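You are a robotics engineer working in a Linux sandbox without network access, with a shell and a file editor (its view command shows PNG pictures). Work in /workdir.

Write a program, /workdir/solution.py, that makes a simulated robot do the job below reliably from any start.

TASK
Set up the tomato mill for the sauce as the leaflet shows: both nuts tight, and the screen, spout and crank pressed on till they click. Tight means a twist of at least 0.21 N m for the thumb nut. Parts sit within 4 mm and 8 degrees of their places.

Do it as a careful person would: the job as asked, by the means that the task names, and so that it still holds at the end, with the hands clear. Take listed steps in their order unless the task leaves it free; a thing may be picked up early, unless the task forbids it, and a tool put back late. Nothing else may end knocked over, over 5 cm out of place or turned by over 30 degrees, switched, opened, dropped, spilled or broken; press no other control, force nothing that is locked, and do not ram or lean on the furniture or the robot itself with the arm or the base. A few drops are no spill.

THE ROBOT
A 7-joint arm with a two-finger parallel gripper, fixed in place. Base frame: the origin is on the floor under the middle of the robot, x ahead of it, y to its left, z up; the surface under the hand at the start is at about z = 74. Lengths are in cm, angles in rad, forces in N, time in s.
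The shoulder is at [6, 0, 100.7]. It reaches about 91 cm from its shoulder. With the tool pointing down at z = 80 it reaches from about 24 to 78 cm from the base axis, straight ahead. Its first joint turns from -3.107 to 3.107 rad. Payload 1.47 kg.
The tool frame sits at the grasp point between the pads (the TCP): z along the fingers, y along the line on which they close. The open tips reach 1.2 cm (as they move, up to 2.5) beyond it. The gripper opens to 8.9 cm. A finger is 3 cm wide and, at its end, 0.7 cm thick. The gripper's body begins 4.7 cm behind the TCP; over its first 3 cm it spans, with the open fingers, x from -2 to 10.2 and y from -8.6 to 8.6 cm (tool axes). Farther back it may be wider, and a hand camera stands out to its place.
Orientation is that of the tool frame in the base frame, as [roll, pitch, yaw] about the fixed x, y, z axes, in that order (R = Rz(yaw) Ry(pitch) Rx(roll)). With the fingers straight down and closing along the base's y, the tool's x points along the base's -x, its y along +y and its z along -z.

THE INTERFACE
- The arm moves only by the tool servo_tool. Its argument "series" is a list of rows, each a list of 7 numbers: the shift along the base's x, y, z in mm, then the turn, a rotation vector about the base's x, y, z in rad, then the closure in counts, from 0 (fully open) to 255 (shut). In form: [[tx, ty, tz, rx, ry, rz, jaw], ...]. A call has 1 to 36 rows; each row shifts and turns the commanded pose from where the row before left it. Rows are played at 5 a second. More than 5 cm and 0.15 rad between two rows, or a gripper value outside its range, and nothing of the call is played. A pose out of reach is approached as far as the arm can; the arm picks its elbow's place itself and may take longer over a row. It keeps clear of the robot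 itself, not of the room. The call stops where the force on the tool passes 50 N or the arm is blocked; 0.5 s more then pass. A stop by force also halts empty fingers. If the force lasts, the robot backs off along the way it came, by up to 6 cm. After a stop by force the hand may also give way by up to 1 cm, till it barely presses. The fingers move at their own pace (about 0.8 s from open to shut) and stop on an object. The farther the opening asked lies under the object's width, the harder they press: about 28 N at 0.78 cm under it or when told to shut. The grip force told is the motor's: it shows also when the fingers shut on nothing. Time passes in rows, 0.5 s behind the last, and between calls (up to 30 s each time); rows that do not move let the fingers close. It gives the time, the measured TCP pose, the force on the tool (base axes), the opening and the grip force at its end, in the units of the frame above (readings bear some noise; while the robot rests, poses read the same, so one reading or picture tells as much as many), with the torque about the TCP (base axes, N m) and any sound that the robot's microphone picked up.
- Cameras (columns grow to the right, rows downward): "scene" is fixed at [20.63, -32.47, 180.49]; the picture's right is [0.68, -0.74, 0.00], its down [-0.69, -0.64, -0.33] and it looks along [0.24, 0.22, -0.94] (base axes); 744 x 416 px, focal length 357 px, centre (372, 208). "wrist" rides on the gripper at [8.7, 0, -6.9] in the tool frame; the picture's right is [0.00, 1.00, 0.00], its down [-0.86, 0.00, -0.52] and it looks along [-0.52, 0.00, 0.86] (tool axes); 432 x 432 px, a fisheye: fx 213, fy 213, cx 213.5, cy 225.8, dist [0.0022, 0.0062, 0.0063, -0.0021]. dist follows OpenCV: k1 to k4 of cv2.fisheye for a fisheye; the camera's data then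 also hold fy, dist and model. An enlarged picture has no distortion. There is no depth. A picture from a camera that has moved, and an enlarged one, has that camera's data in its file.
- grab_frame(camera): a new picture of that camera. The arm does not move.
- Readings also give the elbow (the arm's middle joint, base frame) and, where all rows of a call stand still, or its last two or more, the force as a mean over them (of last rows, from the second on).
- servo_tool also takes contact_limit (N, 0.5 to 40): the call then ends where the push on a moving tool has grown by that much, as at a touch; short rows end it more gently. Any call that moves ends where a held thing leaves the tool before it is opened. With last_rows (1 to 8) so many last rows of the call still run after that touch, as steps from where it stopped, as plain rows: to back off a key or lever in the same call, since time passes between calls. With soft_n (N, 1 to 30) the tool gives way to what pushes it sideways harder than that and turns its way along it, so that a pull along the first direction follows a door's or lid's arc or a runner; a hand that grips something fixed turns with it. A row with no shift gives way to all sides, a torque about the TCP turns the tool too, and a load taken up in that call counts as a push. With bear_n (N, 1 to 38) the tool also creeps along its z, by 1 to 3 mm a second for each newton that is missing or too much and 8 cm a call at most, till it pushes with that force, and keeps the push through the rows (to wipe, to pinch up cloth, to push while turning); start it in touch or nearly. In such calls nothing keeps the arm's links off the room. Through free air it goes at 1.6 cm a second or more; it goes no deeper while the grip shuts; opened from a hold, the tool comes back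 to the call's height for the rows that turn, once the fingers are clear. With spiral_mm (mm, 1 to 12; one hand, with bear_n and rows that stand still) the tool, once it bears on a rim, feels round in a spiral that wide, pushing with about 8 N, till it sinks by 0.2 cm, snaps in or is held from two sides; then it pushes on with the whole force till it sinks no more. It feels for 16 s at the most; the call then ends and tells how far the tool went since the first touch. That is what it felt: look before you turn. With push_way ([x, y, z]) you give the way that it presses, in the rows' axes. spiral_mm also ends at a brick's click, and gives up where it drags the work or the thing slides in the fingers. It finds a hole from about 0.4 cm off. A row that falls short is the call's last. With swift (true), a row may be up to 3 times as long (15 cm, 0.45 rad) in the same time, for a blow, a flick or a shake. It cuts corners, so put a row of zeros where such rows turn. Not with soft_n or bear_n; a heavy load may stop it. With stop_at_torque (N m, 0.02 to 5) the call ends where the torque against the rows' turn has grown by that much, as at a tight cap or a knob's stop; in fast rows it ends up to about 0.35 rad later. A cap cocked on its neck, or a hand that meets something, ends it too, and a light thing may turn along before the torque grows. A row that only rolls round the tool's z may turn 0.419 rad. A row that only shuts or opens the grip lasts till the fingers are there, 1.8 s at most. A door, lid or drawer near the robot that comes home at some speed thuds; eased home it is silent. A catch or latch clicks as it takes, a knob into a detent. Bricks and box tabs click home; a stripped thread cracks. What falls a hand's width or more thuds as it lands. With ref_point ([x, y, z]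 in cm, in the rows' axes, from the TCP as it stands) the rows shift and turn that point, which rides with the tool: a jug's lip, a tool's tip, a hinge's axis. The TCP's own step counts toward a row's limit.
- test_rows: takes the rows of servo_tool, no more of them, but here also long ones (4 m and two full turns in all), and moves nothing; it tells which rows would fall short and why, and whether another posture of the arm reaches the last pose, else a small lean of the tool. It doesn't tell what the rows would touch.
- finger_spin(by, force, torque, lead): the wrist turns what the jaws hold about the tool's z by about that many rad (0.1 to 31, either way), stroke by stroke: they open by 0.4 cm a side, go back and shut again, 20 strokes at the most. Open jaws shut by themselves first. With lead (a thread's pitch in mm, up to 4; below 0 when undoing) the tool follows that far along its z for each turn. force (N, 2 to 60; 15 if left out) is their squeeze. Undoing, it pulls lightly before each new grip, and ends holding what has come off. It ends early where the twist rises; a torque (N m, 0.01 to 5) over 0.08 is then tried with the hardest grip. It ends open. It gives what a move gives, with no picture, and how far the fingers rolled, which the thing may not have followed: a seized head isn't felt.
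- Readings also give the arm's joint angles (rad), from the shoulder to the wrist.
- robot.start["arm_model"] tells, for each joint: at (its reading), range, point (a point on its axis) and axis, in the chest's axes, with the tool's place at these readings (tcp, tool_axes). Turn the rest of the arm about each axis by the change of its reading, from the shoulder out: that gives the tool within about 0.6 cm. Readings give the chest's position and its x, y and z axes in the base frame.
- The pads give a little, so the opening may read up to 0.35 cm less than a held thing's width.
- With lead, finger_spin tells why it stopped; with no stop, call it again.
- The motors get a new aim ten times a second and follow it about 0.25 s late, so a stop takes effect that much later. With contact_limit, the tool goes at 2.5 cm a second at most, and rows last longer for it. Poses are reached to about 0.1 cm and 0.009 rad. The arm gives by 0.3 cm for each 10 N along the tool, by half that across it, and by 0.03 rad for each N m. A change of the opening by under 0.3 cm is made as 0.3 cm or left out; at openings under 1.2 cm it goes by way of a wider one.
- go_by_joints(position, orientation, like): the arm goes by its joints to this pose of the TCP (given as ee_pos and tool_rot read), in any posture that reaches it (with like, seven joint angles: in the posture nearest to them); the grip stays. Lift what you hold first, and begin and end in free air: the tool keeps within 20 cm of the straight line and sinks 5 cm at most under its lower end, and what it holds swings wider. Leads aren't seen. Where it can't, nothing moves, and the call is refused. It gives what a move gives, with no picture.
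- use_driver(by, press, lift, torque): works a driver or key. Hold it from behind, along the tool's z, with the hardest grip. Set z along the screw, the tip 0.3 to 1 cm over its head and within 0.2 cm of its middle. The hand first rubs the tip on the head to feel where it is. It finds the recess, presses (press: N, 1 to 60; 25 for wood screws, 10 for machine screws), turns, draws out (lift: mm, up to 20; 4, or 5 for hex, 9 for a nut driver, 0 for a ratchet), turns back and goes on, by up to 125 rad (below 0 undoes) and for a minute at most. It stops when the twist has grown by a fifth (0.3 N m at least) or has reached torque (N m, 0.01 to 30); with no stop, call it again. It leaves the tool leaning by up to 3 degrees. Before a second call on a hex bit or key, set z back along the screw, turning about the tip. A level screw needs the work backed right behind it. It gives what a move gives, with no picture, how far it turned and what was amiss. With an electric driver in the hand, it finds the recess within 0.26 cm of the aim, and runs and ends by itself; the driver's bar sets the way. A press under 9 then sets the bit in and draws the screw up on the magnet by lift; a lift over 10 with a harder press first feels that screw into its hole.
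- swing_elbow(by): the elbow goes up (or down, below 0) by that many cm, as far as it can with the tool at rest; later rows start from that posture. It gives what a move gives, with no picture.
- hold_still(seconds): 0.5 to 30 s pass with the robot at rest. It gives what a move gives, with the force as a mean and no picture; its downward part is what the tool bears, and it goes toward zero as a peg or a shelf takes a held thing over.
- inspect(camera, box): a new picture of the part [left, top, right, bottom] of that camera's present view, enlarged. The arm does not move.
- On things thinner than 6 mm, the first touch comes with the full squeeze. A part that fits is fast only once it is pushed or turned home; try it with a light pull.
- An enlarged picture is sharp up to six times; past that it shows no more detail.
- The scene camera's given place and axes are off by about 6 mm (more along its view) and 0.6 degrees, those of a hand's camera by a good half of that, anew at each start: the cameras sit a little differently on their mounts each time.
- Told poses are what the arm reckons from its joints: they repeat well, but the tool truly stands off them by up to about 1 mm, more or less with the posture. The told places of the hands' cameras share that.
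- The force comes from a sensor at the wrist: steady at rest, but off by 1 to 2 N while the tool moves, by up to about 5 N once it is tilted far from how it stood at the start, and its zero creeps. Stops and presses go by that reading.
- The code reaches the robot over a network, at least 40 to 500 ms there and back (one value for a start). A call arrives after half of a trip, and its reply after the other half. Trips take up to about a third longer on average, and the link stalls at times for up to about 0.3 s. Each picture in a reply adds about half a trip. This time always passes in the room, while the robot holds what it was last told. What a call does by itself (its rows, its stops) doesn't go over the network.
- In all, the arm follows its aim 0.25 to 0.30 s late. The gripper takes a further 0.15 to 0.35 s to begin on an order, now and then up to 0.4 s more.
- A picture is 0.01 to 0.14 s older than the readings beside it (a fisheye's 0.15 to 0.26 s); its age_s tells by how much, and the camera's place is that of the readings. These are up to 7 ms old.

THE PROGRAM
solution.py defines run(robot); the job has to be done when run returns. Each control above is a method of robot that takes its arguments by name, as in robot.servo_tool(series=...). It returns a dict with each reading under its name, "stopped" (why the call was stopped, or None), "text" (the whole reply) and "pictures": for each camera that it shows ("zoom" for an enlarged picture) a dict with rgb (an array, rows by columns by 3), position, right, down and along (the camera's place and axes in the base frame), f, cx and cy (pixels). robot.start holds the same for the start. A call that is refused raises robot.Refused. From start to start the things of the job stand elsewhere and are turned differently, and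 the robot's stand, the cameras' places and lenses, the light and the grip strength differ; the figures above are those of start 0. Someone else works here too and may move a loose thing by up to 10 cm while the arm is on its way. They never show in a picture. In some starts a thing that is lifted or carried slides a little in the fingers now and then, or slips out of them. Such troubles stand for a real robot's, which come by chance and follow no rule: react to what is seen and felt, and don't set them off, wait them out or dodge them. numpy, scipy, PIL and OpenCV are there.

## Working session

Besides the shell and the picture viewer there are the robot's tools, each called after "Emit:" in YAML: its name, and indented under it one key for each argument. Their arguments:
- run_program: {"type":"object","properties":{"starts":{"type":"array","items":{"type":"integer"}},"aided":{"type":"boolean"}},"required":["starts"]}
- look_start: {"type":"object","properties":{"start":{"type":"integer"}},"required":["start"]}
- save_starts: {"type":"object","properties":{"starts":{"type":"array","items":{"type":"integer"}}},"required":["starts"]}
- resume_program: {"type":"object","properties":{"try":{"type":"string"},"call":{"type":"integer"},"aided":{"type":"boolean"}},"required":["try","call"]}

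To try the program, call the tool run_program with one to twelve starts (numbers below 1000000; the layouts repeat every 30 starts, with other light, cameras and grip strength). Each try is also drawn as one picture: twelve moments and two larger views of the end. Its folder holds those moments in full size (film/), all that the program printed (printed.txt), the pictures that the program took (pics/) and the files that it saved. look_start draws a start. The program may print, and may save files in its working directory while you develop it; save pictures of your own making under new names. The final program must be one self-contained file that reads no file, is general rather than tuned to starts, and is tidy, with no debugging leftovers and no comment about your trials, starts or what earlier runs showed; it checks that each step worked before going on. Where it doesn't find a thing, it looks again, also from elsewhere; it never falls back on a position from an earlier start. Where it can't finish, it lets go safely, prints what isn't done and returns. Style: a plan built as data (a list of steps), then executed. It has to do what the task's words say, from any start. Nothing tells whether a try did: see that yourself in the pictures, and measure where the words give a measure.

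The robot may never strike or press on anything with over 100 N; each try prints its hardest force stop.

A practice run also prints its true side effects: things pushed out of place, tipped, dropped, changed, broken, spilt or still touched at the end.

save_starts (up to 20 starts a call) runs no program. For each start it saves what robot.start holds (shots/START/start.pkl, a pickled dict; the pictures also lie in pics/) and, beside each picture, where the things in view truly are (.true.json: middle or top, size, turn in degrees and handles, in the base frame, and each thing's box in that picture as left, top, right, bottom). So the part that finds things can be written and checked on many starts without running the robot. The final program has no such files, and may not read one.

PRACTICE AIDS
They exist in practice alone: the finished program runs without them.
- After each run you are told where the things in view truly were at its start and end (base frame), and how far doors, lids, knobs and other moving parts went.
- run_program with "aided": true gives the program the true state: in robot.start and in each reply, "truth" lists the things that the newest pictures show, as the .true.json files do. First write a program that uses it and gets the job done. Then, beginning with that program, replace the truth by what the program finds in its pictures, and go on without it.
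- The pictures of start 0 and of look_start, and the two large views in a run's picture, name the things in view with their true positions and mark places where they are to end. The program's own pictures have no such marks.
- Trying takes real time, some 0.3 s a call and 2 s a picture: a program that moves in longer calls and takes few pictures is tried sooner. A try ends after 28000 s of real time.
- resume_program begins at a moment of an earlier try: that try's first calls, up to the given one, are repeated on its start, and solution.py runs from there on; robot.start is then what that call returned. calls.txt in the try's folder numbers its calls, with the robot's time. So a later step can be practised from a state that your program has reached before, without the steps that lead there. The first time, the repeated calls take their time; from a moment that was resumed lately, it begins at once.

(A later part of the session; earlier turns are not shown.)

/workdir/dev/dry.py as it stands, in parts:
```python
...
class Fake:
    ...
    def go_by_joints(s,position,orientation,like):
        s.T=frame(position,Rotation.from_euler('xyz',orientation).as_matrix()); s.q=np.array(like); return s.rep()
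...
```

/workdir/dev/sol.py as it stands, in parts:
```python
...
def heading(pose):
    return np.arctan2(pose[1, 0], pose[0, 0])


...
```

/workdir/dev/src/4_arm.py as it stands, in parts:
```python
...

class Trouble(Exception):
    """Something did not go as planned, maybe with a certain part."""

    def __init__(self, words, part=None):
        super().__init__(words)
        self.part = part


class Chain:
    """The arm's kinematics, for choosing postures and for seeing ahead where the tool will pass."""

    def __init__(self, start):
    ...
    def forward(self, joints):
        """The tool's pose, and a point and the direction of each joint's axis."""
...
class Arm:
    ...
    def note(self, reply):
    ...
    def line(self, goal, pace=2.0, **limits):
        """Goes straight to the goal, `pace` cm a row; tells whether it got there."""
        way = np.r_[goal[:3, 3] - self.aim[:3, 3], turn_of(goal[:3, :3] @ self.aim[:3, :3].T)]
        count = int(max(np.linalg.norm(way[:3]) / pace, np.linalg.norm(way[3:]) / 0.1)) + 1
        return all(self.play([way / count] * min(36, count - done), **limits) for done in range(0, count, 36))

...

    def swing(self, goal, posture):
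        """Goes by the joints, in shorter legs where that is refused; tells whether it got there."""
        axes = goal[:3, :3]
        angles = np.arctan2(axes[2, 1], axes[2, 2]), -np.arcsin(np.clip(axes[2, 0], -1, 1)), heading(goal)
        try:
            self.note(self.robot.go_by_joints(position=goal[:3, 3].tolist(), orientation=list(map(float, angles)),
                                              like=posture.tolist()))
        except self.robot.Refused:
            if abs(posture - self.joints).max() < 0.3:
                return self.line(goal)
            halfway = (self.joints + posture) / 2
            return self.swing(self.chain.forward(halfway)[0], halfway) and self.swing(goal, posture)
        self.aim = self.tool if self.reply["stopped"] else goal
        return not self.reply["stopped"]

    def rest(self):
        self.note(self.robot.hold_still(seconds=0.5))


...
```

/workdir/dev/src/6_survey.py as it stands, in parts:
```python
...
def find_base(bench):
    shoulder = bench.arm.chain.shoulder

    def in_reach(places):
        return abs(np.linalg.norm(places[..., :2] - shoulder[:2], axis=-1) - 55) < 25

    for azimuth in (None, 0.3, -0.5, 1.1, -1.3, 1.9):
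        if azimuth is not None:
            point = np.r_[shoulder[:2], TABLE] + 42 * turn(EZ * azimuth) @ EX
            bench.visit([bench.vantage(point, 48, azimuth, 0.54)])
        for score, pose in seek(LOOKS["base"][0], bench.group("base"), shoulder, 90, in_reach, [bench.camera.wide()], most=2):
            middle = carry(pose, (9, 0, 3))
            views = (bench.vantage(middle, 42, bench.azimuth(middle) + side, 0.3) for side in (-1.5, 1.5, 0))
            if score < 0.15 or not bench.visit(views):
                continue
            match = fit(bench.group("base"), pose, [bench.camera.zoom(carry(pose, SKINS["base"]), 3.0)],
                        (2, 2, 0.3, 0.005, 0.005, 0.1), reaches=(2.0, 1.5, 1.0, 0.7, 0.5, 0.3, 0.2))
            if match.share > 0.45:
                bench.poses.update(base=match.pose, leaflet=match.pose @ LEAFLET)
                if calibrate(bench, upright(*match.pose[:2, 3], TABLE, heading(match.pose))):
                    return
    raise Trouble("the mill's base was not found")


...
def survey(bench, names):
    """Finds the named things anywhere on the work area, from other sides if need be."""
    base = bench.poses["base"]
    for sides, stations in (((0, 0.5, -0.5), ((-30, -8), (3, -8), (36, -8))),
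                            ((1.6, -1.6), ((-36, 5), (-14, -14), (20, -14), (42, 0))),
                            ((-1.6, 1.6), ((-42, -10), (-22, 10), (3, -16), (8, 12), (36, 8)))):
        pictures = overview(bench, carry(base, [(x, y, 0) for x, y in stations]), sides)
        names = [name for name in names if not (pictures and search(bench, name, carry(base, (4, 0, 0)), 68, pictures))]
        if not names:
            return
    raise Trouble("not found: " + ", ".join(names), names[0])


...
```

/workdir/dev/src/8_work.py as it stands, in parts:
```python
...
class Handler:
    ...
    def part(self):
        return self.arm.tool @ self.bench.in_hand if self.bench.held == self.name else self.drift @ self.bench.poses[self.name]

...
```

```bash
cd /workdir/dev; sed -n 331,640p src/8_work.py; cat src/9_dbg.py
```

```text
            self.drift = match.pose

    def sight(self):
        """Measures the held part and its seat from where the hand stands."""
        self.arm.rest()
        if self.measure_held() == np.inf:
            self.fail("the {} is not seen in the hand")
        self.measure_mill()

    def bring(self):
        bench, arm, step = self.bench, self.arm, self.step
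        stance = self.placing(bench.in_hand, arm.width, bench.cloud([self.name]))
        if stance is None:
            self.fail("the {} cannot be brought to its seat in this grip")
        bench.travel(stance.path[0], stance.postures[0])
        self.sight()
        if step.run > step.sight:
            arm.line(self.aim_at(step.run))
            if not arm.line(self.aim_at(step.sight), 0.5, contact_limit=6):
                self.fail("the {} met something before its seat")
            self.sight()
        arm.line(self.aim_at(step.sight))
        self.idle, self.clicks = arm.force, arm.clicks

    def slide(self, distance, force):
        """Goes on along the way till the part is that far from its seat or the force has grown so much."""
        return self.arm.line(shifted(self.arm.aim, (self.left - distance) * self.way), 0.2, contact_limit=force)

    def enter(self):
        """Slides the part on. One that has shifted in the fingers is aimed afresh; where it bears on a rim,
        the hand feels round for the hole."""
        arm, step = self.arm, self.step
        for _ in range(4):
            self.slide(step.stop, 5)
            if self.locked:
                return
            if self.measure_held() > 0.3:
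                log('REAIM')  #DBG
                arm.line(shifted(arm.aim, (self.left - step.sight) * self.way), 0.5)
                self.sight()
                arm.line(self.aim_at(step.sight))
            elif self.left < step.within:
                return
            else:
                arm.play([np.zeros(6)] * 3, bear_n=8, spiral_mm=4, push_way=self.way.tolist())
                arm.aim = shifted(arm.tool, max(self.push, 0) / 20 * self.way)
                self.ease()
        self.fail("the {} does not go in")

    def press(self, force):
        """Pushes along the way, a little harder each time, till a click is heard or the force is reached."""
        arm = self.arm
        if force:
            for _ in range(20):
                if self.locked or self.push > force or self.left < -0.5 or not arm.line(shifted(arm.aim, 0.2 * self.way)):
                    break
            self.ease()

    def ease(self):
        """Takes the push off."""
        arm = self.arm
        arm.line(shifted(arm.aim, min((arm.tool - arm.aim)[:3, 3] @ self.way, 0) * self.way), 0.5)

    def release(self):
        """Books the part as lying on the mill's line, as far along as the hand has brought it."""
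        pose = self.lined_up(self.part, shifted(self.seat, -max(self.left, 0) * self.way))
        self.bench.poses[self.name], self.bench.held = inverse(self.drift) @ pose, None
        self.bench.mill.add(self.name)
        self.drift = np.eye(4)

    def check(self):
        """Measures where the part sits on the mill."""
        bench = self.bench
        bench.open_up(self.arm.width)
        self.measure_mill()
        level = abs(upright(0, 0, 0, -heading(self.part))[:3, :3] @ self.way)
        match = bench.match(self.name, [self.part], [self.camera.zoom(self.points(self.kind, self.part))],
                            np.r_[0.08 + 0.2 * level, 0.01, 0.01, 0.01], (0.4, 0.25, 0.15, 0.08, 0.06))
        bench.poses[self.name], self.drift = inverse(self.drift) @ match.pose, np.eye(4)
        log('CHECK', self.name, match.share, twist_of(inverse(self.seat) @ self.part)[:3]); truth_log(bench, self.name, match.pose)  #DBG
        if match.share < (0.3 if self.kind in ("crank", "pusher") else 0.5):
            self.fail("the {} is not seen in its place")

    def take_off(self):
        self.move(self.choose)
        if self.kind == "crank":
            Fitter(self.bench, STEPS["worm"]).draw_back()

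    def shove(self, force):
        """Pushes the part home by its outer end, with the side of the shut fingers."""
        bench, arm = self.bench, self.arm
        core = SKINS[self.kind][np.hypot(*SKINS[self.kind][:, 1:].T) < 1.5]
        reach = (core @ -self.step.way).max() + FINGER_BREADTH / 2
        below = -0.7 if self.kind == "bush" else 1.7
        paths = []
        for roll, back in product(LEANS, (0, np.pi)):
            axes = turn(EX * roll) @ DOWN @ turn(EZ * back)
            tool = self.seat @ frame(-(self.left + reach + 0.7) * self.step.way + (below - tip_reach(0)) * axes[:, 2], axes)
            paths.append([backed(tool, 6), shifted(tool, self.left * self.way), tool])
        stance = best_stance(bench, paths, 0, bench.cloud([self.name]), drawback=lambda path: float(path[0][:3, 0] @ self.way > 0))
        self.reach_in(stance, 0)
        self.idle = arm.force
        bench.held, bench.in_hand = self.name, inverse(shifted(stance.path[-1], 0.7 * self.way)) @ self.part
        self.slide(-1.0, min(force, 8))
        self.press(force)
        self.release()
        arm.line(shifted(arm.aim, -0.8 * self.way))
        self.withdraw()

    def reach_in(self, stance, width):
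        """Takes the empty hand, with that opening, into the stance."""
        if stance is None:
            self.fail("the {} is out of reach")
        self.arm.jaws(width)
        self.bench.travel(stance.path[0], stance.postures[0])
        if not self.arm.line(stance.path[-1], 0.5, contact_limit=5):
            self.fail("the hand met something on its way to the {}")

    def push_in(self):
        self.shove(7)

    def click_on(self):
        self.shove(HARDEST_PUSH)

    def draw_back(self):
        """Draws the worm against its stop by the end of its shaft."""
        bench, arm = self.bench, self.arm
        bush = carry(inverse(self.seat), bench.poses["bush"][:3, 3])
        paths = [approach(self.seat @ grip.tool) for grip in grips((bush[0] - 0.9 - FINGER_BREADTH / 2, 0, 0), 1.0, (0.7,), rolls=LEANS)]
        stance = best_stance(bench, paths, 2.5, bench.cloud())
        self.reach_in(stance, 2.5)
        arm.jaws(0)
        arm.line(shifted(arm.aim, 1.8 * self.way), 0.2, contact_limit=4)
        self.ease()
        self.open_and_withdraw()

    def pinch_on(self):
        """For the crank. The worm would give way to a plain push, so one fingertip bears on the bush and brakes
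        the shaft, while the other closes on the hub."""
        bench, arm = self.bench, self.arm
        bush = carry(inverse(self.seat), bench.poses["bush"][:3, 3])
        toe, slant = np.array([bush[0] - 0.25, 0, 0]), turn(EY * -0.25)
        home = (toe[0] + 2.0) / slant[0, 0]

        def pose(width, roll, side):
            axes = turn(EX * roll) @ slant @ DOWN @ turn(EZ * side)
            return self.seat @ frame(toe + turn(EX * roll) @ (1.1 * EZ - width / 2 * slant[:, 0]) - tip_reach(width) * axes[:, 2], axes)

        widths = home + max(self.left, 0) + np.arange(0.7, -0.8, -0.32)
        options = {(roll, side): [backed(pose(widths[0], roll, side), distance) for distance in (6, 0.8)]
                   for roll, side in product(LEANS, (np.pi / 2, -np.pi / 2))}
        stance = best_stance(bench, options.values(), widths[0], bench.cloud())
        self.reach_in(stance, widths[0])
        arm.rest()
        choice = next(key for key, path in options.items() if path is stance.path)
        idle, down = arm.force, self.seat[:3, :3] @ turn(EX * choice[0]) @ -EZ
        arm.line(pose(widths[0], *choice), 0.3, contact_limit=5)
        for _ in range(8):
            missing = BRAKE - (idle - arm.force) @ down
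            if missing < 2:
                break
            arm.line(shifted(arm.aim, min(missing / 50, 0.3) * down))
        load = (arm.aim - pose(widths[0], *choice))[:3, 3] + 0.3 * self.way
        for width in widths[1:]:
            arm.set_jaws(width)
            arm.line(shifted(pose(width, *choice), load))
            arm.rest()
            log('x', width - home, arm.width - home, (arm.force - idle) @ self.seat[:3, :3], carry(inverse(self.seat), carry(arm.tool, [(0, s * arm.width / 2, tip_reach(arm.width)) for s in (-1, 1)])).round(2).tolist(), self.locked)  #DBG
            if self.locked:
                break
        arm.line(shifted(arm.aim, -0.3 * self.way))
        arm.line(shifted(pose(width, *choice), -0.3 * down - 0.3 * self.way))
        self.withdraw()
        bench.poses[self.name] = self.seat

    def tighten(self):
        """Winds the nut down in strokes that keep clear of the housing, and draws it tight."""
        bench, arm = self.bench, self.arm
        options = []
        for yaw in (np.pi / 2, -np.pi / 2):
            middle = self.seat @ frame((0.7 + tip_reach(2.7)) * EZ, turn(EZ * yaw) @ DOWN)
            postures = arm.chain.follow([backed(middle, 7), rolled(middle, -STROKE / 2), rolled(middle, STROKE / 2)])
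            if postures:
                options.append((abs(postures[0][6]), middle, postures[0]))
        if not options:
            self.fail("the {} is out of reach")
        _, middle, posture = min(options, key=lambda option: option[0])
        bench.travel(backed(middle, 7), posture)
        arm.set_jaws(NUT_OPENING + 0.4)
        if not (arm.line(backed(middle, 3)) and arm.line(middle, 0.3, contact_limit=5)):
            self.fail("the hand met something on its way to the {}")
        arm.jaws(0)
        for _ in range(30):
            if arm.width < NUT_OPENING - 0.4:
                middle = shifted(middle, 0.6 * (arm.tool - middle)[:3, 3] @ arm.tool[:3, 1] * arm.tool[:3, 1])
            arm.jaws(NUT_OPENING)
            arm.line(rolled(middle, STROKE / 2))
            self.tight = not all(arm.strokes(4, STROKE, NUT_OPENING, 0.15) for _ in range(3)) and self.draw_tight(middle)
            if self.tight:
                bench.poses[self.name] = self.seat
                break
        arm.jaws(NUT_OPENING)
        arm.line(middle)
        self.withdraw()

    def draw_tight(self, middle):
        """One slow stroke, which ends once the twist stays high; tells whether it did."""
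        arm, twists = self.arm, [0.0, 0.0]
        arm.jaws(NUT_OPENING)
        arm.line(rolled(middle, -STROKE / 2))
        arm.jaws(0)
        for roll in np.linspace(-0.45, 0.5, 20) * STROKE:
            arm.line(rolled(middle, roll))
            twists.append(-arm.torque @ middle[:3, 2])
            tight = np.median(twists[-3:]) > TIGHT
            if tight or (len(twists) > 7 and max(twists) < 0.1):
                break
        log('TWIST', np.round(twists[-5:], 2), tight)  #DBG
        return tight


PLAN = [
    Step("bowl", "base", (8.7, 0, 1.4), -EZ, 2.5, 2.5),
    Step("cup", "base", (18.3, 0, 1.4), -EZ, 2.5, 2.5),
    Step("housing", "base", (0, 0, 12.55), -EZ, 4.0, 4.0),
    Step("far nut", "base", (0, 5.8, 9.68), -EZ, 5.0, 2.3, 0.1, 0.95, finish=Fitter.tighten, locks=True),
    Step("near nut", "base", (0, -5.8, 9.68), -EZ, 5.0, 2.3, 0.1, 0.95, finish=Fitter.tighten, locks=True),
    Step("worm", "housing", (-3.2, 0, 0), -EX, 15.8, 8.5, 5.1, 5.4, finish=Fitter.push_in),
    Step("screen", "housing", (2.8, 0, 0), -EX, 12.4, 2.3, -0.3, 0.8, PUSH_IN_GRIP, Fitter.click_on, True),
    Step("spout", "screen", (11.2, 0, 0), -EX, 3.0, 3.0, -0.3, 0.8, PUSH_IN_GRIP, Fitter.click_on, True),
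    Step("bush", "housing", (-7.05, 0, 0), EX, 5.0, 5.0, finish=Fitter.push_in),
    Step("crank", "housing", (-8.2, 0, 0), EX, 3.0, 3.0, 0.1, 0.8, finish=Fitter.pinch_on, locks=True),
    Step("hopper", "housing", (0, 0, 3.72), -EZ, 3.3, 3.3, within=0.3),
    Step("pusher", "hopper", (0, 0, -0.6), -EZ, 9.5, 3.6),
]
STEPS = {step.part: step for step in PLAN}
TO_FIND = ["hopper", "rack", "bowl", "cup", "rest", "housing", "pusher", "far nut", "near nut"]
TO_REVIEW = ["bowl", "cup", "spout", "screen", "crank"]


def take_stock(bench):
    find_base(bench)
    survey(bench, TO_FIND)
    bench.ground = Delaunay(bench.cloud(["leaflet"])[::7, :2])


def carry_out(fitter, action):
    """Does the action; after a trouble, finds out how things stand and goes on from there."""
    bench, name = fitter.bench, None
    for count in range(7):
        try:
            if name:
                bench.arm.rest()
                fitter.drift, fitter.stances = np.eye(4), {}
                Handler(bench, STEPS[bench.held or name]).recover()
            if count == 3:
                for other in bench.loose:
                    look_again(bench, other)
            return (fitter.attempt if name else action)()
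        except (Trouble, bench.arm.robot.Refused) as trouble:
            print(f"{fitter.name}: {trouble}")
            log('TROUBLE', trouble); bench.arm.rest(); snap(bench, f'trouble{bench.arm.robot.n}'); save_state(bench, f't{bench.arm.robot.n}')  #DBG
            name = trouble.part if getattr(trouble, "part", None) in STEPS else fitter.name
    raise Trouble(f"the {fitter.name} could not be fitted")


def give_up(bench):
    """Lays down what the hand holds and takes the hand away."""
    arm = bench.arm
    with suppress(Trouble, arm.robot.Refused):
        if bench.holding:
            handler = Handler(bench, STEPS[bench.held])
            handler.back_out()
            handler.lay_down(lambda pose: True)
    with suppress(arm.robot.Refused):
        if bench.holding:
            arm.line(shifted(arm.aim, (TABLE - arm.aim[2, 3]) * EZ), 0.5, contact_limit=4)
        arm.jaws(arm.width + 1.0)
        arm.line(backed(arm.aim, 6.0), 0.5, contact_limit=8)


def run(robot):
    robot = Spy(robot)  #DBG
    bench, fitters, undone = Bench(robot), {}, [step.part for step in PLAN]
    try:
        take_stock(bench)
        for step in PLAN:
            save_state(bench, PLAN.index(step)); log('== step', step.part)  #DBG
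            fitter = fitters[step.part] = Fitter(bench, step)
            carry_out(fitter, fitter.attempt)
            undone.remove(step.part)
        save_state(bench, 12); log('== review')  #DBG
        for name in TO_REVIEW:
            undone.append(name)
            carry_out(fitters[name], fitters[name].review)
            undone.remove(name)
        log('ALL DONE')  #DBG
        print("The mill is set up.")
    except (Trouble, robot.Refused) as trouble:
        give_up(bench)
        print(f"Stopped: {trouble}. Not done: {', '.join(undone)}.")
# ---- debug harness
import pickle, time, sys, os
np.set_printoptions(precision=2, suppress=True, linewidth=200)
LOG = []; DBGROUTE = []
def log(*a):
    s = ' '.join(f'{x:.3f}' if isinstance(x, (float, np.floating)) else str(x) for x in a)
    with open('log.txt', 'a') as f: f.write(s + '\n')

class Spy:
    def __init__(s, robot, n=0):
        s.r = robot; s.start = robot.start; s.Refused = robot.Refused; s.n = n; s.t0 = time.time(); s.truth = None
    def __getattr__(s, name):
        f = getattr(s.r, name)
        def call(**k):
            try: r = f(**k)
            except Exception as e:
                log('  REFUSED', name, str(e)[:300]); raise
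            s.n += 1
            if 'truth' in r: s.truth = r['truth']
            if name not in ('inspect', 'grab_frame', 'test_rows'):
                known = ('time_s','ee_pos','tool_rot','force:','torque','gripper_width','grasp_force','joint angles','elbow','chest','joints allow','truth')
                extra = [l for l in r['text'].split('\n') if l.strip() and not l.startswith(known)]
                kk = {a: b for a, b in k.items() if a not in ('series', 'position', 'orientation', 'like')}
                d = np.sum(k['series'], 0)[:3] / 10 if 'series' in k else ''
                log(f"  #{s.n} {name[:5]} t{r['time_s']:.0f} r{time.time()-s.t0:.0f}", d, kk or '', np.array(r['ee_pos']), 'F', np.round(r['force'], 1), 'T', np.array(r['torque']), 'w', r['gripper_width'], r['grasp_force'],
                    np.array(r['joint angles']) if name == 'go_by_joints' else '', ' | '.join(extra)[:400])
            return r
        return call

def quietly(f):
    def g(self, *a):
        global QUIET
        QUIET = True; FITS.clear()
        try: return f(self, *a)
        finally:
            QUIET = False
            if FITS:
                args, m = max(FITS, key=lambda x: x[1].share); k = len(FITS); record(m, time.time(), FITS[0][0][0], FITS[0][0][1], *args[2:], note=f'n{k} first {FITS[0][1].share:.2f}')
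                if isinstance(self, Handler): _truth_log(self.bench, self.name, self.part)
    return g
FITS = []
Handler.measure_held = quietly(Handler.measure_held)
Bench.match = quietly(Bench.match)

def pose_str(p): return f"{p[:3,3]} yaw {np.degrees(heading(p)):.1f}"

def draw(pic, bodies, screens=(), col=(0, 255, 0), im=None, k=1):
    if im is None:
        im = np.ascontiguousarray(pic.rgb[:, :, ::-1].astype(np.uint8))
        if k != 1: im = cv2.resize(im, None, fx=k, fy=k, interpolation=cv2.INTER_CUBIC)
    if bodies:
        pts, _ = pic.outline(bodies, max(0.08, 5 / pic.scale(bodies[0][1][:3, 3])), screens)
        px = pic.project(pts)
        for u, v in px[pic.holds(px)]: cv2.circle(im, (int(round(((u + .5) * k - .5) * 16)), int(round(((v + .5) * k - .5) * 16))), 11, col, -1, cv2.LINE_AA, 4)
    return im

_fit = fit
NFIT = [0]
def fit(members, pose, pictures, slack, pivot=None, reaches=(0.3, 0.15, 0.08), screens=(), camera_slack=(0,)*6):
    t = time.time()
    m = _fit(members, pose, pictures, slack, pivot, reaches, screens, camera_slack)
    if QUIET: FITS.append(((members, pose, pictures, slack, pivot, reaches, screens, camera_slack), m)); return m
    return record(m, t, members, pose, pictures, slack, pivot, reaches, screens, camera_slack)
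def record(m, t, members, pose, pictures, slack, pivot, reaches, screens, camera_slack, note=''):
    NFIT[0] += 1
    pv = frame(pose[:3, 3]) if pivot is None else pivot
    d = twist_of(inverse(pv) @ m.pose @ inverse(pose) @ pv)
    log(f' fit{NFIT[0]}', '+'.join(k for k, _ in members), f'share {m.share:.2f}', pose_str(m.pose), 'moved', d[:3], np.degrees(d[3:]), ('fix ' + str(twist_of(m.fix).round(4).tolist())) if any(camera_slack) else '', note or f'{time.time()-t:.1f}s')
    os.makedirs('fits', exist_ok=True)
    ims = []
    for p in pictures[:4]:
        im = draw(p.taken_from(p.pose @ m.fix), [(k, m.pose @ pl) for k, pl in members], screens)
        cv2.putText(im, f'{NFIT[0]} {members[0][0]} {m.share:.2f}', (3, 14), 0, .5, (0, 255, 255), 1); ims.append(im)
    pk = [dict({k: v for k, v in vars(p).items() if k not in ('rgb', 'cache', 'hand')}, jpg=cv2.imencode('.jpg', p.rgb.astype(np.uint8), [1, 97, cv2.IMWRITE_JPEG_SAMPLING_FACTOR, cv2.IMWRITE_JPEG_SAMPLING_FACTOR_444])[1], blocks=p.hand[0].blocks, tool=p.hand[1]) for p in pictures]
    pickle.dump(dict(members=members, pose=pose, pictures=pk, slack=slack, pivot=pivot, reaches=reaches, screens=screens, camera_slack=camera_slack, out=m.pose, share=m.share, fix=m.fix), open(f'fits/{NFIT[0]:03d}.pkl', 'wb'))
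    if ims: cv2.imwrite(f'fits/{NFIT[0]:03d}.jpg', np.hstack(ims), [1, 88])
    return m
QUIET = False

def save_state(b, tag):
    r = b.arm.robot; b.arm.robot = None; cache = b.camera.lens.cache; b.camera.lens.cache = {}; rep = b.arm.reply
    b.arm.reply = {k: v for k, v in rep.items() if k not in ('pictures', 'truth')}
    lens = {k: v for k, v in vars(b.camera.lens).items() if k not in ('hand',)}
    st = dict(n=r.n, bench={k: v for k, v in vars(b).items() if k not in ('arm', 'camera')}, arm={k: v for k, v in vars(b.arm).items() if k != 'chain'},
              chain=vars(b.arm.chain), cam={k: v for k, v in vars(b.camera).items() if k not in ('arm', 'lens')}, lens=lens)
    pickle.dump(st, open(f'state_{tag}.pkl', 'wb'))
    b.arm.robot = r; b.arm.reply = rep
    log(f'== state {tag} at call {r.n}')

def load_state(robot, path):
    st = pickle.load(open(path, 'rb'))
    def make(cls, d):
        o = cls.__new__(cls); vars(o).update(d); return o
    b = make(Bench, st['bench']); b.arm = make(Arm, st['arm']); b.arm.chain = make(Chain, st['chain'])
    b.camera = make(Camera, st['cam']); b.camera.arm = b.arm; b.camera.lens = make(Picture, st['lens'])
    if hasattr(b, 'taken'): b.moved, b.mill, b.held_width = b.taken, set(b.mill), 2.0; del b.taken
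    b.arm.robot = Spy(robot, st['n']) if robot is not None else None
    return b

def finger_check(b):
    tip = tip_reach(0); sh = Shape()
    sh.bars = [(np.array([1.5, y, tip - 1.7]), np.array([1.5, y, tip - .2])) for y in (-.62, .62)] + [(np.array([1.5, -.6, tip - .1]), np.array([1.5, .6, tip - .1]))]
    SHAPES['fingers'] = sh
    b.arm.jaws(0); b.arm.rest(); p = b.camera.zoom(carry(b.arm.tool, [(0, 0, 1.0)]), 2.5); tool = p.hand[1]; p.hand = (Shape(), tool)
    k = _fit([('fingers', np.eye(4))], tool, [p], (0, .4, .2, 0, 0, 0), tool, (.4, .3, .2, .1, .06, .04))
    log('FINGERS', (inverse(tool) @ k.pose)[1:3, 3], k.share); b.arm.jaws(WIDEST)

def snap(b, tag, points=None):
    p = b.camera.wide() if points is None else b.camera.zoom(points)
    cv2.imwrite(f'{tag}.jpg', np.hstack([draw(p, []), draw(p, [(k, q) for k, q in b.bodies([b.held]) if k != 'leaflet'] + ([(kind_of(b.held), b.arm.tool @ b.in_hand)] if b.held else []))]))

def load_fit(path):
    d = pickle.load(open(path, 'rb')); ps = []
    for k in d['pictures']:
        p = Picture.__new__(Picture); vars(p).update(k); p.rgb = cv2.imdecode(k['jpg'], 1).astype(np.float32); p.cache = {}
        sh = Shape(); sh.blocks = k['blocks']; p.hand = (sh, k['tool']); ps.append(p)
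    d['pictures'] = ps
    return d

MIDS = {k: (v.min(0) + v.max(0)) / 2 for k, v in SKINS.items()}
def truth_log(b, name, pose):
    if not QUIET: _truth_log(b, name, pose)
def _truth_log(b, name, pose):
    k = kind_of(name); c = carry(pose, MIDS[k])
    ts = [t for t in (b.arm.robot.truth or []) if k in t['name'] and 'rest' not in t['name']]
    if ts:
        t = min(ts, key=lambda t: np.linalg.norm(c - t['centre']))
        log('TRUTH', name, 'err', c - t['centre'], 'tilt', t['tilt'], 'c', t['centre'])
```

```bash
cd /workdir; grep -n -m3 -B8 REFUSED runs/035_start8/log.txt | cut -c1-330 | head -50; cat dev/x4.py dev/x5.py dev/mk; grep -h REFUSED runs/03[0-3]*/log.txt | cut -c1-250 | sort | uniq -c
```

```text
84-  #157 hold_ t334 r175  {'seconds': 0.5} [69.01  6.11 99.35] F [0.4 0.9 1.1] T [-0.11  0.08 -0.03] w 8.880 0.100  mean force: [0.49, 1.08, 1.0]
85- fit11 bowl share 0.10 [69.25  8.65 77.31] yaw 0.3 moved [0.42 0.18 3.14] [ -1.37 -20.67  -0.01]  n3 first 0.06
86-  #159 go_by t339 r180   [54.46 39.88 99.37] F [ 0.2 -0.2  0.5] T [0.   0.02 0.  ] w 8.880 0.200 [ 0.56  0.47  0.06  1.38  0.22  1.22 -1.31] 
87-  #160 hold_ t340 r182  {'seconds': 0.5} [54.48 39.86 99.35] F [ 0.  -0.4  0.1] T [ 0.06  0.   -0.01] w 8.880 0.100  mean force: [0.17, -0.26, 0.22]
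88-  #162 go_by t345 r186   [57.25 35.68 99.31] F [0.5 0.6 1.1] T [-0.07  0.1  -0.03] w 8.880 0.100 [ 0.74  0.46 -0.07  1.4  -0.22  1.21  1.3 ] 
89-  #163 hold_ t346 r187  {'seconds': 0.5} [57.25 35.69 99.3 ] F [0.5 0.8 0.8] T [-0.11  0.1  -0.04] w 8.880 0.100  mean force: [0.39, 0.77, 1.06]
90- fit12 bowl share 0.12 [56.96 37.71 78.15] yaw -1.6 moved [1.02 0.1  3.96] [  8.46 -20.21  -0.04]  n3 first 0.09
91-  #165 go_by t350 r191   [ 29.05  56.26 103.28] F [0.8 0.4 1.1] T [-0.04  0.16 -0.03] w 8.880 0.100 [ 1.34  0.47 -0.03  1.25 -0.35  1.44  1.57] 
92:  REFUSED go_by_joints it found no way there; nothing moved
93-  #166 go_by t351 r192   [ 12.15  59.44 105.51] F [0.4 0.8 1.1] T [-0.09  0.14 -0.05] w 8.880 0.100 [ 1.65  0.48 -0.01  1.19 -0.42  1.55  1.7 ] 
94:  REFUSED go_by_joints it found no way there; nothing moved
95-  #167 go_by t353 r193   [  3.76  59.15 106.69] F [0.6 0.4 1.3] T [-0.05  0.16 -0.02] w 8.880 0.100 [ 1.77  0.49  0.04  1.15 -0.47  1.62  1.77] 
96:  REFUSED go_by_joints it found no way there; nothing moved
RNG = np.random.default_rng(SEED)
_bring = Fitter.bring; DROPPED = set()
def bring(self):
    b, arm = self.bench, self.arm
    if self.name in DROP and self.name not in DROPPED:
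        DROPPED.add(self.name)
        cloud = b.cloud([self.name]); tree = cKDTree(cloud[:, :2])
        places = [p for p in patch(arm.chain.shoulder, 62, 2.0) if b.ground.find_simplex(p[:2]) >= 0 and apart(p, arm.chain.shoulder) > 36]
        places.sort(key=lambda p: -min(tree.query(p[:2])[0], 12) + RNG.uniform(0, 1.5))
        for p in places[:40]:
            mid = middle_of(self.name, self.part); low = self.points(self.kind, self.part)[:, 2].min()
            tilt = turn(RNG.normal(size=3) * TILT)
            tool = frame(mid, tilt) @ frame(-mid) @ arm.tool
            tool = shifted(tool, np.r_[(p - mid)[:2], TABLE + RNG.uniform(13, 18) - low])
            post = arm.chain.follow([tool])
            if post: break
        b.travel(tool, post[0]); a = RNG.uniform(0, 6.3); v = np.array([np.cos(a), np.sin(a), 0])
        arm.line(shifted(arm.aim, -5 * v)); arm.set_jaws(arm.width + 2); arm.line(shifted(arm.aim, 8 * v), 2.0); arm.jaws(0); arm.robot.hold_still(seconds=3)
        arm.robot.grab_frame(camera='scene')
        log('DROPPED', self.name, p[:2], [(t['centre'], t['tilt']) for t in arm.robot.truth if self.kind in t['name'] and 'rest' not in t['name']])
        self.feel()
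    _bring(self)
Fitter.bring = bring
def run(robot):
    b = load_state(robot, STATE); fitters = {}
    try:
        for i, step in list(enumerate(PLAN))[FIRST:LAST]:
            save_state(b, i); log('== step', step.part)
            f = fitters[step.part] = Fitter(b, step)
            carry_out(f, f.attempt)
        if LAST == 12:
            save_state(b, 12); log('== review')
            for name in TO_REVIEW:
                f = fitters.get(name) or Fitter(b, STEPS[name]); f.tight = True
                carry_out(f, f.review)
        log('ALL DONE')
    except Trouble as t:
        give_up(b); print(t)
#!/bin/bash
# mk RUN STATE LAST "python settings" [patch files...]
cd /workdir/dev; r=$1; s=$2; l=$3; c=$4; shift 4
{ echo "STATE='/workdir/runs/$r/state_$s.pkl'; FIRST=${s%%[a-z]*}; LAST=$l; $c"; cat "$@" /dev/null x5.py; } > /tmp/xx.py; python3 build.py /tmp/xx.py; grep "== state $s at" ../runs/$r/log.txt
     11   REFUSED go_by_joints it found no way there; nothing moved
```

```bash
cd /workdir; sed -n 96,125p runs/035_start8/log.txt | cut -c1-200; grep -h -B1 -A2 REFUSED runs/03[0-3]*/log.txt | grep -v "^--" | awk '{ if ($0 ~ /REFUSED/) print "REF"; else print }' | sed -E 's/F \[.*w /w /' | cut -c1-170 | head -48
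```

```text
  REFUSED go_by_joints it found no way there; nothing moved
  #168 servo t356 r196 [-8.28 -1.51  1.24]  [ -4.67  57.71 107.91] F [0.2 0.3 1.2] T [-0.05  0.11 -0.01] w 8.880 0.100  
  #169 hold_ t357 r197  {'seconds': 0.5} [ -4.66  57.71 107.92] F [0.2 0.3 1.6] T [-0.05  0.14 -0.02] w 8.880 0.000  mean force: [0.21, 0.19, 1.28]
  #171 go_by t360 r200   [ 32.05  31.83 107.97] F [0.7 0.7 1.7] T [-0.05  0.17 -0.07] w 8.880 0.000 [ 1.19 -0.14 -0.04  1.92 -0.47  1.55  1.98] 
  #172 hold_ t361 r201  {'seconds': 0.5} [ 32.02  32.   107.94] F [0.6 1.4 1.7] T [-0.1   0.17 -0.08] w 8.880 0.100  mean force: [0.59, 1.3, 1.68]
  #174 go_by t366 r207   [  9.82  38.29 102.19] F [0.6 0.8 0.7] T [-0.13  0.1  -0.01] w 8.880 0.100 [ 1.47 -0.27  0.05  2.15 -0.09  1.32  0.28] 
  #175 go_by t368 r209   [-10.63  33.68  99.3 ] F [ 0.7  0.6 -0.1] T [-0.1   0.11  0.01] w 8.880 0.000 [ 1.92 -0.4  -0.02  2.39  0.26  1.09 -1.38] 
  #176 hold_ t370 r210  {'seconds': 0.5} [-10.6   33.69  99.3 ] F [0.5 0.6 0.3] T [-0.11  0.06  0.01] w 8.880 0.100  mean force: [0.58, 0.56, 0.01]
  REFUSED go_by_joints it found no way there; nothing moved
  #178 go_by t373 r214   [-8.06 34.15 98.68] F [0.2 0.4 0.6] T [-0.07  0.03  0.  ] w 8.880 0.100 [ 1.89 -0.41  0.06  2.4   0.03  1.08 -0.03] 
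  REFUSED go_by_joints it found no way there; nothing moved
  #179 go_by t375 r216   [-6.82 34.64 98.9 ] F [0.5 0.5 0.6] T [-0.09  0.08 -0.01] w 8.880 0.000 [ 1.88 -0.41  0.1   2.4  -0.08  1.08  0.64] 
  REFUSED go_by_joints it found no way there; nothing moved
  #180 go_by t377 r217   [-6.33 34.93 99.05] F [-0.1  0.2  0.2] T [-0.05 -0.01 -0.01] w 8.880 0.000 [ 1.87 -0.42  0.12  2.4  -0.14  1.08  0.98] 
  REFUSED go_by_joints it found no way there; nothing moved
  REFUSED go_by_joints it found no way there; nothing moved
  #181 servo t379 r219 [0.23 0.21 0.13]  [-6.13 35.11 99.18] F [-0.1  0.   0.9] T [-0.04  0.01  0.  ] w 8.880 0.100  
  REFUSED go_by_joints it found no way there; nothing moved
  #182 servo t380 r220 [0.19 0.21 0.11]  [-5.94 35.38 99.3 ] F [0.  0.  0.4] T [-0.01  0.03  0.  ] w 8.880 0.100  
  #183 hold_ t382 r221  {'seconds': 0.5} [-5.91 35.38 99.29] F [0.4 0.1 0.5] T [-0.03  0.08  0.01] w 8.880 0.100  mean force: [0.23, 0.06, 0.62]
 fit13 bowl share 0.11 [-6.49 33.75 74.48] yaw -6.8 moved [1.5  0.14 0.48] [  0.44 -12.15  -6.68]  n3 first 0.11
  #185 go_by t387 r227   [-1.27 54.   99.33] F [0.3 0.2 0.2] T [-0.06  0.03  0.  ] w 8.880 0.100 [ 1.63  0.17 -0.02  1.79  0.27  1.12 -1.36] 
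  #186 hold_ t388 r227  {'seconds': 0.5} [-1.28 53.98 99.34] F [0.5 0.2 0.2] T [-0.05  0.06  0.  ] w 8.880 0.100  mean force: [0.38, 0.28, 0.27]
  #188 go_by t392 r232   [ 3.74 54.16 99.28] F [0.3 0.  0.9] T [-0.03  0.08  0.  ] w 8.880 0.000 [ 1.72  0.16 -0.02  1.81 -0.26  1.1   1.35] 
  #189 hold_ t394 r233  {'seconds': 0.5} [ 3.75 54.16 99.29] F [0.1 0.2 1.2] T [-0.06  0.06  0.  ] w 8.880 0.000  mean force: [0.24, 0.01, 0.9]
 fit14 bowl share 0.18 [ 0.3  51.95 72.42] yaw -2.3 moved [-0.95 -1.13 -1.58] [-16.11  14.12  -0.29]  n3 first 0.18
  #191 go_by t399 r238   [ 1.78 47.85 99.33] F [ 0.6  0.  -0.1] T [ 0.    0.08 -0.01] w 8.880 0.100 [ 1.48 -0.04  0.07  2.04  0.27  1.08 -1.37] 
  #192 hold_ t400 r239  {'seconds': 0.5} [ 1.76 47.85 99.32] F [0.7 0.2 0.3] T [-0.05  0.08  0.  ] w 8.880 0.000  mean force: [0.52, 0.16, 0.16]
  #194 go_by t405 r244   [ 6.79 47.74 99.32] F [ 0.  -0.2  0.9] T [0.01 0.03 0.01] w 8.880 0.100 [ 1.39 -0.06  0.26  2.06 -0.25  1.07  1.36] 
  #195 hold_ t406 r245  {'seconds': 0.5} [ 6.77 47.74 99.33] F [0.5 0.  1.2] T [-0.02  0.11  0.  ] w 8.880 0.000  mean force: [0.32, -0.12, 0.95]
  #399 go_by t970 r1359   [ 2.   63.48 93.4 ] w 0.700 28.200 [1.39 0.35 0.19 1.86 0.49 0.58 0.05] 
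REF
  #400 go_by t972 r1362   [11.39 61.08 94.88] w 0.700 27.800 [ 1.32  0.2   0.24  2.2   0.61 -0.02 -0.17] 
  #401 go_by t974 r1365   [22.35 50.87 98.44] w 0.700 27.800 [ 1.42  0.04  0.12  2.55  0.81 -0.61 -0.46] 
 fit6 base share 0.27 [58.49 -4.82 76.33] yaw 105.4 moved [ 1.21 -0.89  2.33] [ 0.39 -0.03 -2.62]  0.2s
REF
  #63 go_by t124 r152   [ 48.27 -10.31 111.12] w 8.880 0.000 [-0.21 -0.36  0.04  2.08 -0.15  1.16  0.81] 
REF
  #64 go_by t126 r154   [ 44.02 -14.74 111.62] w 8.880 0.100 [-0.35 -0.56  0.01  2.27 -0.08  1.02  0.41] 
REF
  #65 go_by t128 r156   [ 41.71 -16.66 111.64] w 8.880 0.000 [-0.42 -0.65 -0.    2.36 -0.04  0.96  0.21] 
REF
  #66 servo t130 r158 [-2.28 -1.76 -0.04]  [ 39.47 -18.41 111.56] w 8.880 0.100  
  #67 hold_ t131 r159  {'seconds': 0.5} [ 39.5  -18.42 111.58] w 8.880 0.100  mean force: [0.07, 0.41, 0.55]
  #128 go_by t247 r309   [ 36.37 -27.87 110.29] w 8.880 0.000 [-0.67 -0.44 -0.01  2.16 -0.15  1.15  0.8 ] 
REF
  #129 go_by t249 r311   [ 26.77 -33.82 111.03] w 8.880 0.000 [-0.96 -0.59 -0.02  2.31 -0.08  1.02  0.41] 
REF
  #130 go_by t251 r312   [ 21.45 -35.7  111.3 ] w 8.880 0.000 [-1.11 -0.67 -0.03  2.38 -0.06  0.96  0.21] 
REF
  #131 servo t253 r315 [-5.41 -1.14  0.28]  [ 16.08 -36.84 111.57] w 8.880 0.100  
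  #132 hold_ t255 r316  {'seconds': 0.5} [ 16.09 -36.86 111.58] w 8.880 0.000  mean force: [0.06, 0.4, 0.04]
  #482 go_by t991 r1419   [-1.14 59.23 95.48] w 0.680 28.300 [ 1.62  0.14  0.07  2.16  0.23  0.28 -0.89] 
REF
  #483 go_by t992 r1421   [ 5.3  56.08 97.68] w 0.680 28.200 [ 1.58  0.    0.12  2.44  0.57 -0.19 -0.66] 
  #484 go_by t994 r1423   [17.17 45.5  98.65] w 0.680 27.300 [ 1.55 -0.13  0.18  2.71  1.05 -0.65 -0.55] 
  #436 go_by t1010 r1610   [49.24 26.43 93.23] w 0.720 27.500 [ 0.45 -0.09  0.16  2.59  0.3  -0.05  0.02] 
REF
  #437 go_by t1012 r1612   [53.22 25.87 88.65] w 0.720 28.500 [ 0.49  0.18  0.11  2.55  0.36 -0.4  -0.04] 
  #438 go_by t1013 r1614   [55.34 23.79 83.96] w 0.720 28.100 [ 0.61  0.44  0.    2.5   0.41 -0.74 -0.1 ] 
  #433 go_by t922 r1496   [ 0.4  56.19 88.6 ] w 0.720 28.100 [1.53 0.22 0.08 2.14 0.72 0.49 0.1 ] 
REF
  #434 go_by t924 r1498   [ 7.6  51.68 89.77] w 0.720 27.500 [ 1.53  0.04  0.14  2.49  0.84 -0.06 -0.15] 
  #435 go_by t925 r1501   [16.93 41.65 93.34] w 0.720 27.700 [ 1.49 -0.14  0.24  2.83  1.03 -0.59 -0.46] 
```

```bash
cd /workdir/dev; python3 - <<'E'
import re
p='src/4_arm.py'; s=open(p).read()
old=s[s.index('    def swing(self'):s.index('    def rest(self')]
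new='''    def swing(self, goal, posture, short=False):
        """Goes by the joints, in short legs where that is refused; tells whether it got there."""
        axes = goal[:3, :3]
        angles = np.arctan2(axes[2, 1], axes[2, 2]), -np.arcsin(np.clip(axes[2, 0], -1, 1)), heading(goal)
        try:
            self.note(self.robot.go_by_joints(position=goal[:3, 3].tolist(), orientation=list(map(float, angles)),
                                              like=posture.tolist()))
        except self.robot.Refused:
            if short:
                return self.line(goal)
            legs = np.linspace(self.joints, posture, int(abs(posture - self.joints).max() / 0.3) + 2)[1:-1]
            return all(self.swing(self.chain.forward(leg)[0], leg, True) for leg in legs) and self.swing(goal, posture, True)
        self.aim = self.tool if self.reply["stopped"] else goal
        return not self.reply["stopped"]

'''
s=s.replace(old,new)
s=s.replace('''class Trouble(Exception):
    """Something did not go as planned, maybe with a certain part."""

    def __init__(self, words, part=None):
        super().__init__(words)
        self.part = part
''','''class Trouble(Exception):
    """Something did not go as planned, maybe with a certain part."""

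    def __init__(self, words, part=None):
        super().__init__(words)
        self.part = part


class Hopeless(Exception):
    """All that the program can try has been tried."""
''')
open(p,'w').write(s)
p='src/6_survey.py'; s=open(p).read()
s=s.replace('''raise Trouble("not found: " + ", ".join(names), names[0])''','''raise Hopeless("not found: " + ", ".join(names))''').replace('''raise Trouble("the mill's base was not found")''','''raise Hopeless("the mill's base was not found")''')
open(p,'w').write(s)
p='src/8_work.py'; s=open(p).read()
s=s.replace('''raise Trouble(f"the {fitter.name} could not be fitted")''','''raise Hopeless(f"the {fitter.name} could not be fitted")''').replace('''    except (Trouble, robot.Refused) as trouble:
        give_up''','''    except (Hopeless, Trouble, robot.Refused) as trouble:
        give_up''')
open(p,'w').write(s)
E
sed -i 's/except Trouble as t/except (Trouble, Hopeless) as t/' x5.py; python3 build.py; cat sumry
```

```text
#!/bin/bash
# one compact line set per run
for d in "$@"; do echo "## $d"; /workdir/dev/lg $d/log.txt | grep -E "CHECK|TWIST.*True|REFUSED|TROUBLE|heard: (pop|thud|crack)|PARKED|DROPPED|REAIM|ALL DONE|spiral" | sed -E 's/CHECK ([a-z ]+) ([0-9.]{4})[0-9]* /\1 \2 /; s/TWIST \[.* ([0-9.]+)\] True/tw \1/; s/.*(#[0-9]+) .*spiral.*/\1 spiral/; s/-?0\.( |\])/0\1/g' | cut -c1-150 | tr '\n' ';'; echo; done
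```

Emit:
run_program:
  starts: [17,19,20,21]
  aided: true

```text
start 17: the program ran to its end; ended at 1308 s after 618 calls; force stops 0; side effects: none; picture: runs/036_start17/film.png
truly, at the start (base frame, cm): mill housing middle [14.7, 68.5, 78.3], turned -57.0 degrees; mill worm middle [71.8, 43.9, 79.0], turned 36.0 degrees; spacer bush middle [12.9, 52.6, 77.0], turned -12.0 degrees; hopper middle [61.8, 15.0, 77.7], turned -27.0 degrees; tomato pusher middle [27.6, 37.9, 79.4], turned -69.0 degrees; pulp bowl middle [44.6, 24.9, 76.5], turned 55.0 degrees; skin cup middle [28.1, 28.9, 76.5], turned -10.0 degrees; thumb nut middle [20.3, 38.3, 75.0], turned -61.0 degrees; thumb nut middle [34.3, 36.6, 75.0], turned 71.0 degrees; cone screen middle [64.7, 37.1, 79.1], turned 136.0 degrees; skin spout middle [76.2, 33.6, 79.0], turned 152.0 degrees; mill crank middle [4.3, 52.5, 77.1], turned 91.0 degrees
truly, at the end (base frame, cm): mill housing middle [33.1, 51.5, 87.4], turned 64.0 degrees; mill worm middle [35.6, 50.1, 86.5], turned 58.0 degrees; spacer bush middle [28.0, 54.4, 86.5], turned 21.0 degrees; hopper middle [34.0, 50.9, 94.0], turned -1.0 degrees; tomato pusher middle [34.0, 51.0, 95.1], turned -113.0 degrees; pulp bowl middle [41.6, 46.6, 77.9], turned 70.0 degrees; skin cup middle [49.9, 41.8, 77.9], turned -54.0 degrees; thumb nut middle [36.9, 55.9, 84.7], turned -128.0 degrees; thumb nut middle [31.1, 45.8, 84.7], turned -128.0 degrees; cone screen middle [41.8, 46.5, 86.6], turned 61.0 degrees; skin spout middle [48.0, 43.0, 86.6], turned -120.0 degrees; mill crank middle [23.6, 56.9, 83.1], turned -69.0 degrees; crank rest middle [6.7, 52.5, 75.2], turned 1.0 degrees; leaflet middle [52.8, 74.7, 87.3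], turned -27.0 degrees
housing: the housing is caught
crank: the crank is not where it was
The mill is set up.

start 19: the program ran to its end; ended at 682 s after 343 calls; force stops 0; side effects: none; picture: runs/036_start19/film.png
truly, at the start (base frame, cm): mill housing middle [20.9, 64.7, 78.3], turned -55.0 degrees; mill worm middle [70.7, 37.4, 79.0], turned 23.0 degrees; spacer bush middle [5.4, 51.7, 77.0], turned -38.0 degrees; hopper middle [64.4, 14.6, 77.7], turned -19.0 degrees; tomato pusher middle [29.3, 28.9, 79.4], turned 80.0 degrees; pulp bowl middle [49.3, 24.1, 76.5], turned -9.0 degrees; skin cup middle [38.1, 33.0, 76.5], turned 4.0 degrees; thumb nut middle [22.8, 41.9, 75.0], turned -140.0 degrees; thumb nut middle [16.9, 40.9, 75.0], turned -43.0 degrees; cone screen middle [62.3, 32.4, 79.1], turned 124.0 degrees; skin spout middle [72.7, 26.4, 79.0], turned 139.0 degrees; mill crank middle [-2.3, 55.5, 77.1], turned 64.0 degrees; crank rest middle [-0.2, 54.4, 75.2], turned -26.0 degrees
truly, at the end (base frame, cm): mill housing middle [33.1, 51.4, 87.4], turned -116.0 degrees; mill worm middle [70.7, 37.4, 79.0], turned 23.0 degrees; spacer bush middle [5.4, 51.7, 77.0], turned -38.0 degrees; hopper middle [64.4, 14.6, 77.7], turned -19.0 degrees; tomato pusher middle [29.3, 28.9, 79.4], turned 80.0 degrees; pulp bowl middle [41.6, 46.6, 77.9], turned 7.0 degrees; skin cup middle [50.0, 41.8, 77.9], turned -41.0 degrees; thumb nut middle [36.9, 55.9, 84.7], turned -174.0 degrees; thumb nut middle [13.2, 50.1, 75.0], turned -43.0 degrees; cone screen middle [62.3, 32.4, 79.1], turned 124.0 degrees; skin spout middle [72.7, 26.4, 79.0], turned 139.0 degrees; mill crank middle [-2.3, 55.5, 77.1], turned 64.0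 degrees; crank rest middle [-0.2, 54.4, 75.2], turned -26.0 degrees
near nut: the near nut is not between the fingers
near nut: no grip on the near nut is in reach
near nut: no grip on the near nut is in reach
near nut: no grip on the near nut is in reach
near nut: no grip on the near nut is in reach
near nut: no grip on the near nut is in reach
near nut: no grip on the near nut is in reach
Stopped: the near nut could not be fitted. Not done: near nut, worm, screen, spout, bush, crank, hopper, pusher.

start 20: the program ran to its end; ended at 1101 s after 567 calls; force stops 0; side effects: none; picture: runs/036_start20/film.png
truly, at the start (base frame, cm): mill housing middle [23.0, 67.9, 78.3], turned -9.0 degrees; mill worm middle [75.9, 39.8, 79.0], turned 29.0 degrees; spacer bush middle [8.6, 47.2, 77.0], turned -76.0 degrees; hopper middle [70.1, 16.4, 77.7], turned 1.0 degrees; tomato pusher middle [34.5, 38.1, 79.4], turned 22.0 degrees; pulp bowl middle [53.3, 24.1, 76.5], turned -40.0 degrees; skin cup middle [42.8, 36.0, 76.5], turned -99.0 degrees; thumb nut middle [28.7, 30.8, 75.0], turned 110.0 degrees; thumb nut middle [33.1, 70.0, 75.0], turned 173.0 degrees; cone screen middle [68.2, 33.9, 79.1], turned 130.0 degrees; skin spout middle [79.2, 29.2, 79.0], turned 145.0 degrees; mill crank middle [4.8, 55.0, 77.1], turned 27.0 degrees; crank rest middle [5.8, 52.8, 75.2], turned -63.0 degrees
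truly, at the end (base frame, cm): mill housing middle [38.0, 51.3, 87.4], turned 60.0 degrees; mill worm middle [40.6, 49.8, 86.5], turned 58.0 degrees; spacer bush middle [32.9, 54.3, 86.5], turned 42.0 degrees; hopper middle [39.0, 50.8, 94.0], turned 31.0 degrees; tomato pusher middle [39.0, 50.8, 95.1], turned -53.0 degrees; pulp bowl middle [46.5, 46.5, 77.9], turned -23.0 degrees; skin cup middle [55.0, 41.8, 77.9], turned -143.0 degrees; thumb nut middle [41.9, 55.9, 84.7], turned 73.0 degrees; thumb nut middle [36.1, 45.8, 84.7], turned 153.0 degrees; cone screen middle [46.8, 46.3, 86.6], turned -121.0 degrees; skin spout middle [53.0, 42.8, 86.6], turned -120.0 degrees; mill crank middle [28.6, 56.7, 83.1], turned 21.0 degrees; crank rest middle [5.9, 52.8, 75.2], turned -63.0 degrees
The mill is set up.

start 21: the program ran to its end; ended at 1397 s after 690 calls; force stops 0; side effects: none; picture: runs/036_start21/film.png
truly, at the start (base frame, cm): mill housing middle [59.1, 39.0, 78.3], turned -65.0 degrees; mill worm middle [77.8, -22.6, 79.0], turned -24.0 degrees; spacer bush middle [38.5, 29.6, 77.0], turned -84.0 degrees; hopper middle [55.1, -35.8, 77.7], turned -67.0 degrees; tomato pusher middle [41.0, 13.9, 79.4], turned 19.0 degrees; pulp bowl middle [48.4, -18.4, 76.5], turned -52.0 degrees; skin cup middle [49.2, 4.4, 76.5], turned 100.0 degrees; thumb nut middle [41.6, 22.1, 75.0], turned 140.0 degrees; thumb nut middle [54.4, -9.1, 75.0], turned 22.0 degrees; cone screen middle [68.4, -20.0, 79.1], turned 77.0 degrees; skin spout middle [71.2, -31.6, 79.0], turned 92.0 degrees; mill crank middle [35.9, 37.8, 77.1], turned 18.0 degrees
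truly, at the end (base frame, cm): mill housing middle [59.8, 13.0, 87.4], turned 10.0 degrees; mill worm middle [60.6, 10.1, 86.5], turned 13.0 degrees; spacer bush middle [58.2, 18.7, 86.5], turned -141.0 degrees; hopper middle [60.1, 11.9, 94.0], turned -21.0 degrees; tomato pusher middle [60.2, 12.0, 95.1], turned 4.0 degrees; pulp bowl middle [62.4, 3.5, 77.9], turned -20.0 degrees; skin cup middle [64.9, -5.8, 77.9], turned 56.0 degrees; thumb nut middle [54.4, 10.4, 84.7], turned -57.0 degrees; thumb nut middle [65.6, 13.4, 84.7], turned 48.0 degrees; cone screen middle [62.5, 3.2, 86.6], turned -166.0 degrees; skin spout middle [64.4, -3.6, 86.6], turned -165.0 degrees; mill crank middle [56.9, 23.4, 83.1], turned -134.0 degrees; crank rest middle [36.6, 35.5, 75.2], turned -72.0 degrees; leaflet middle [90.7, 15.6, 87.3], turned -77.0 degrees
housing: the housing is caught
screen: the screen did not go home
crank: the crank is not seen in its place
The mill is set up.
```

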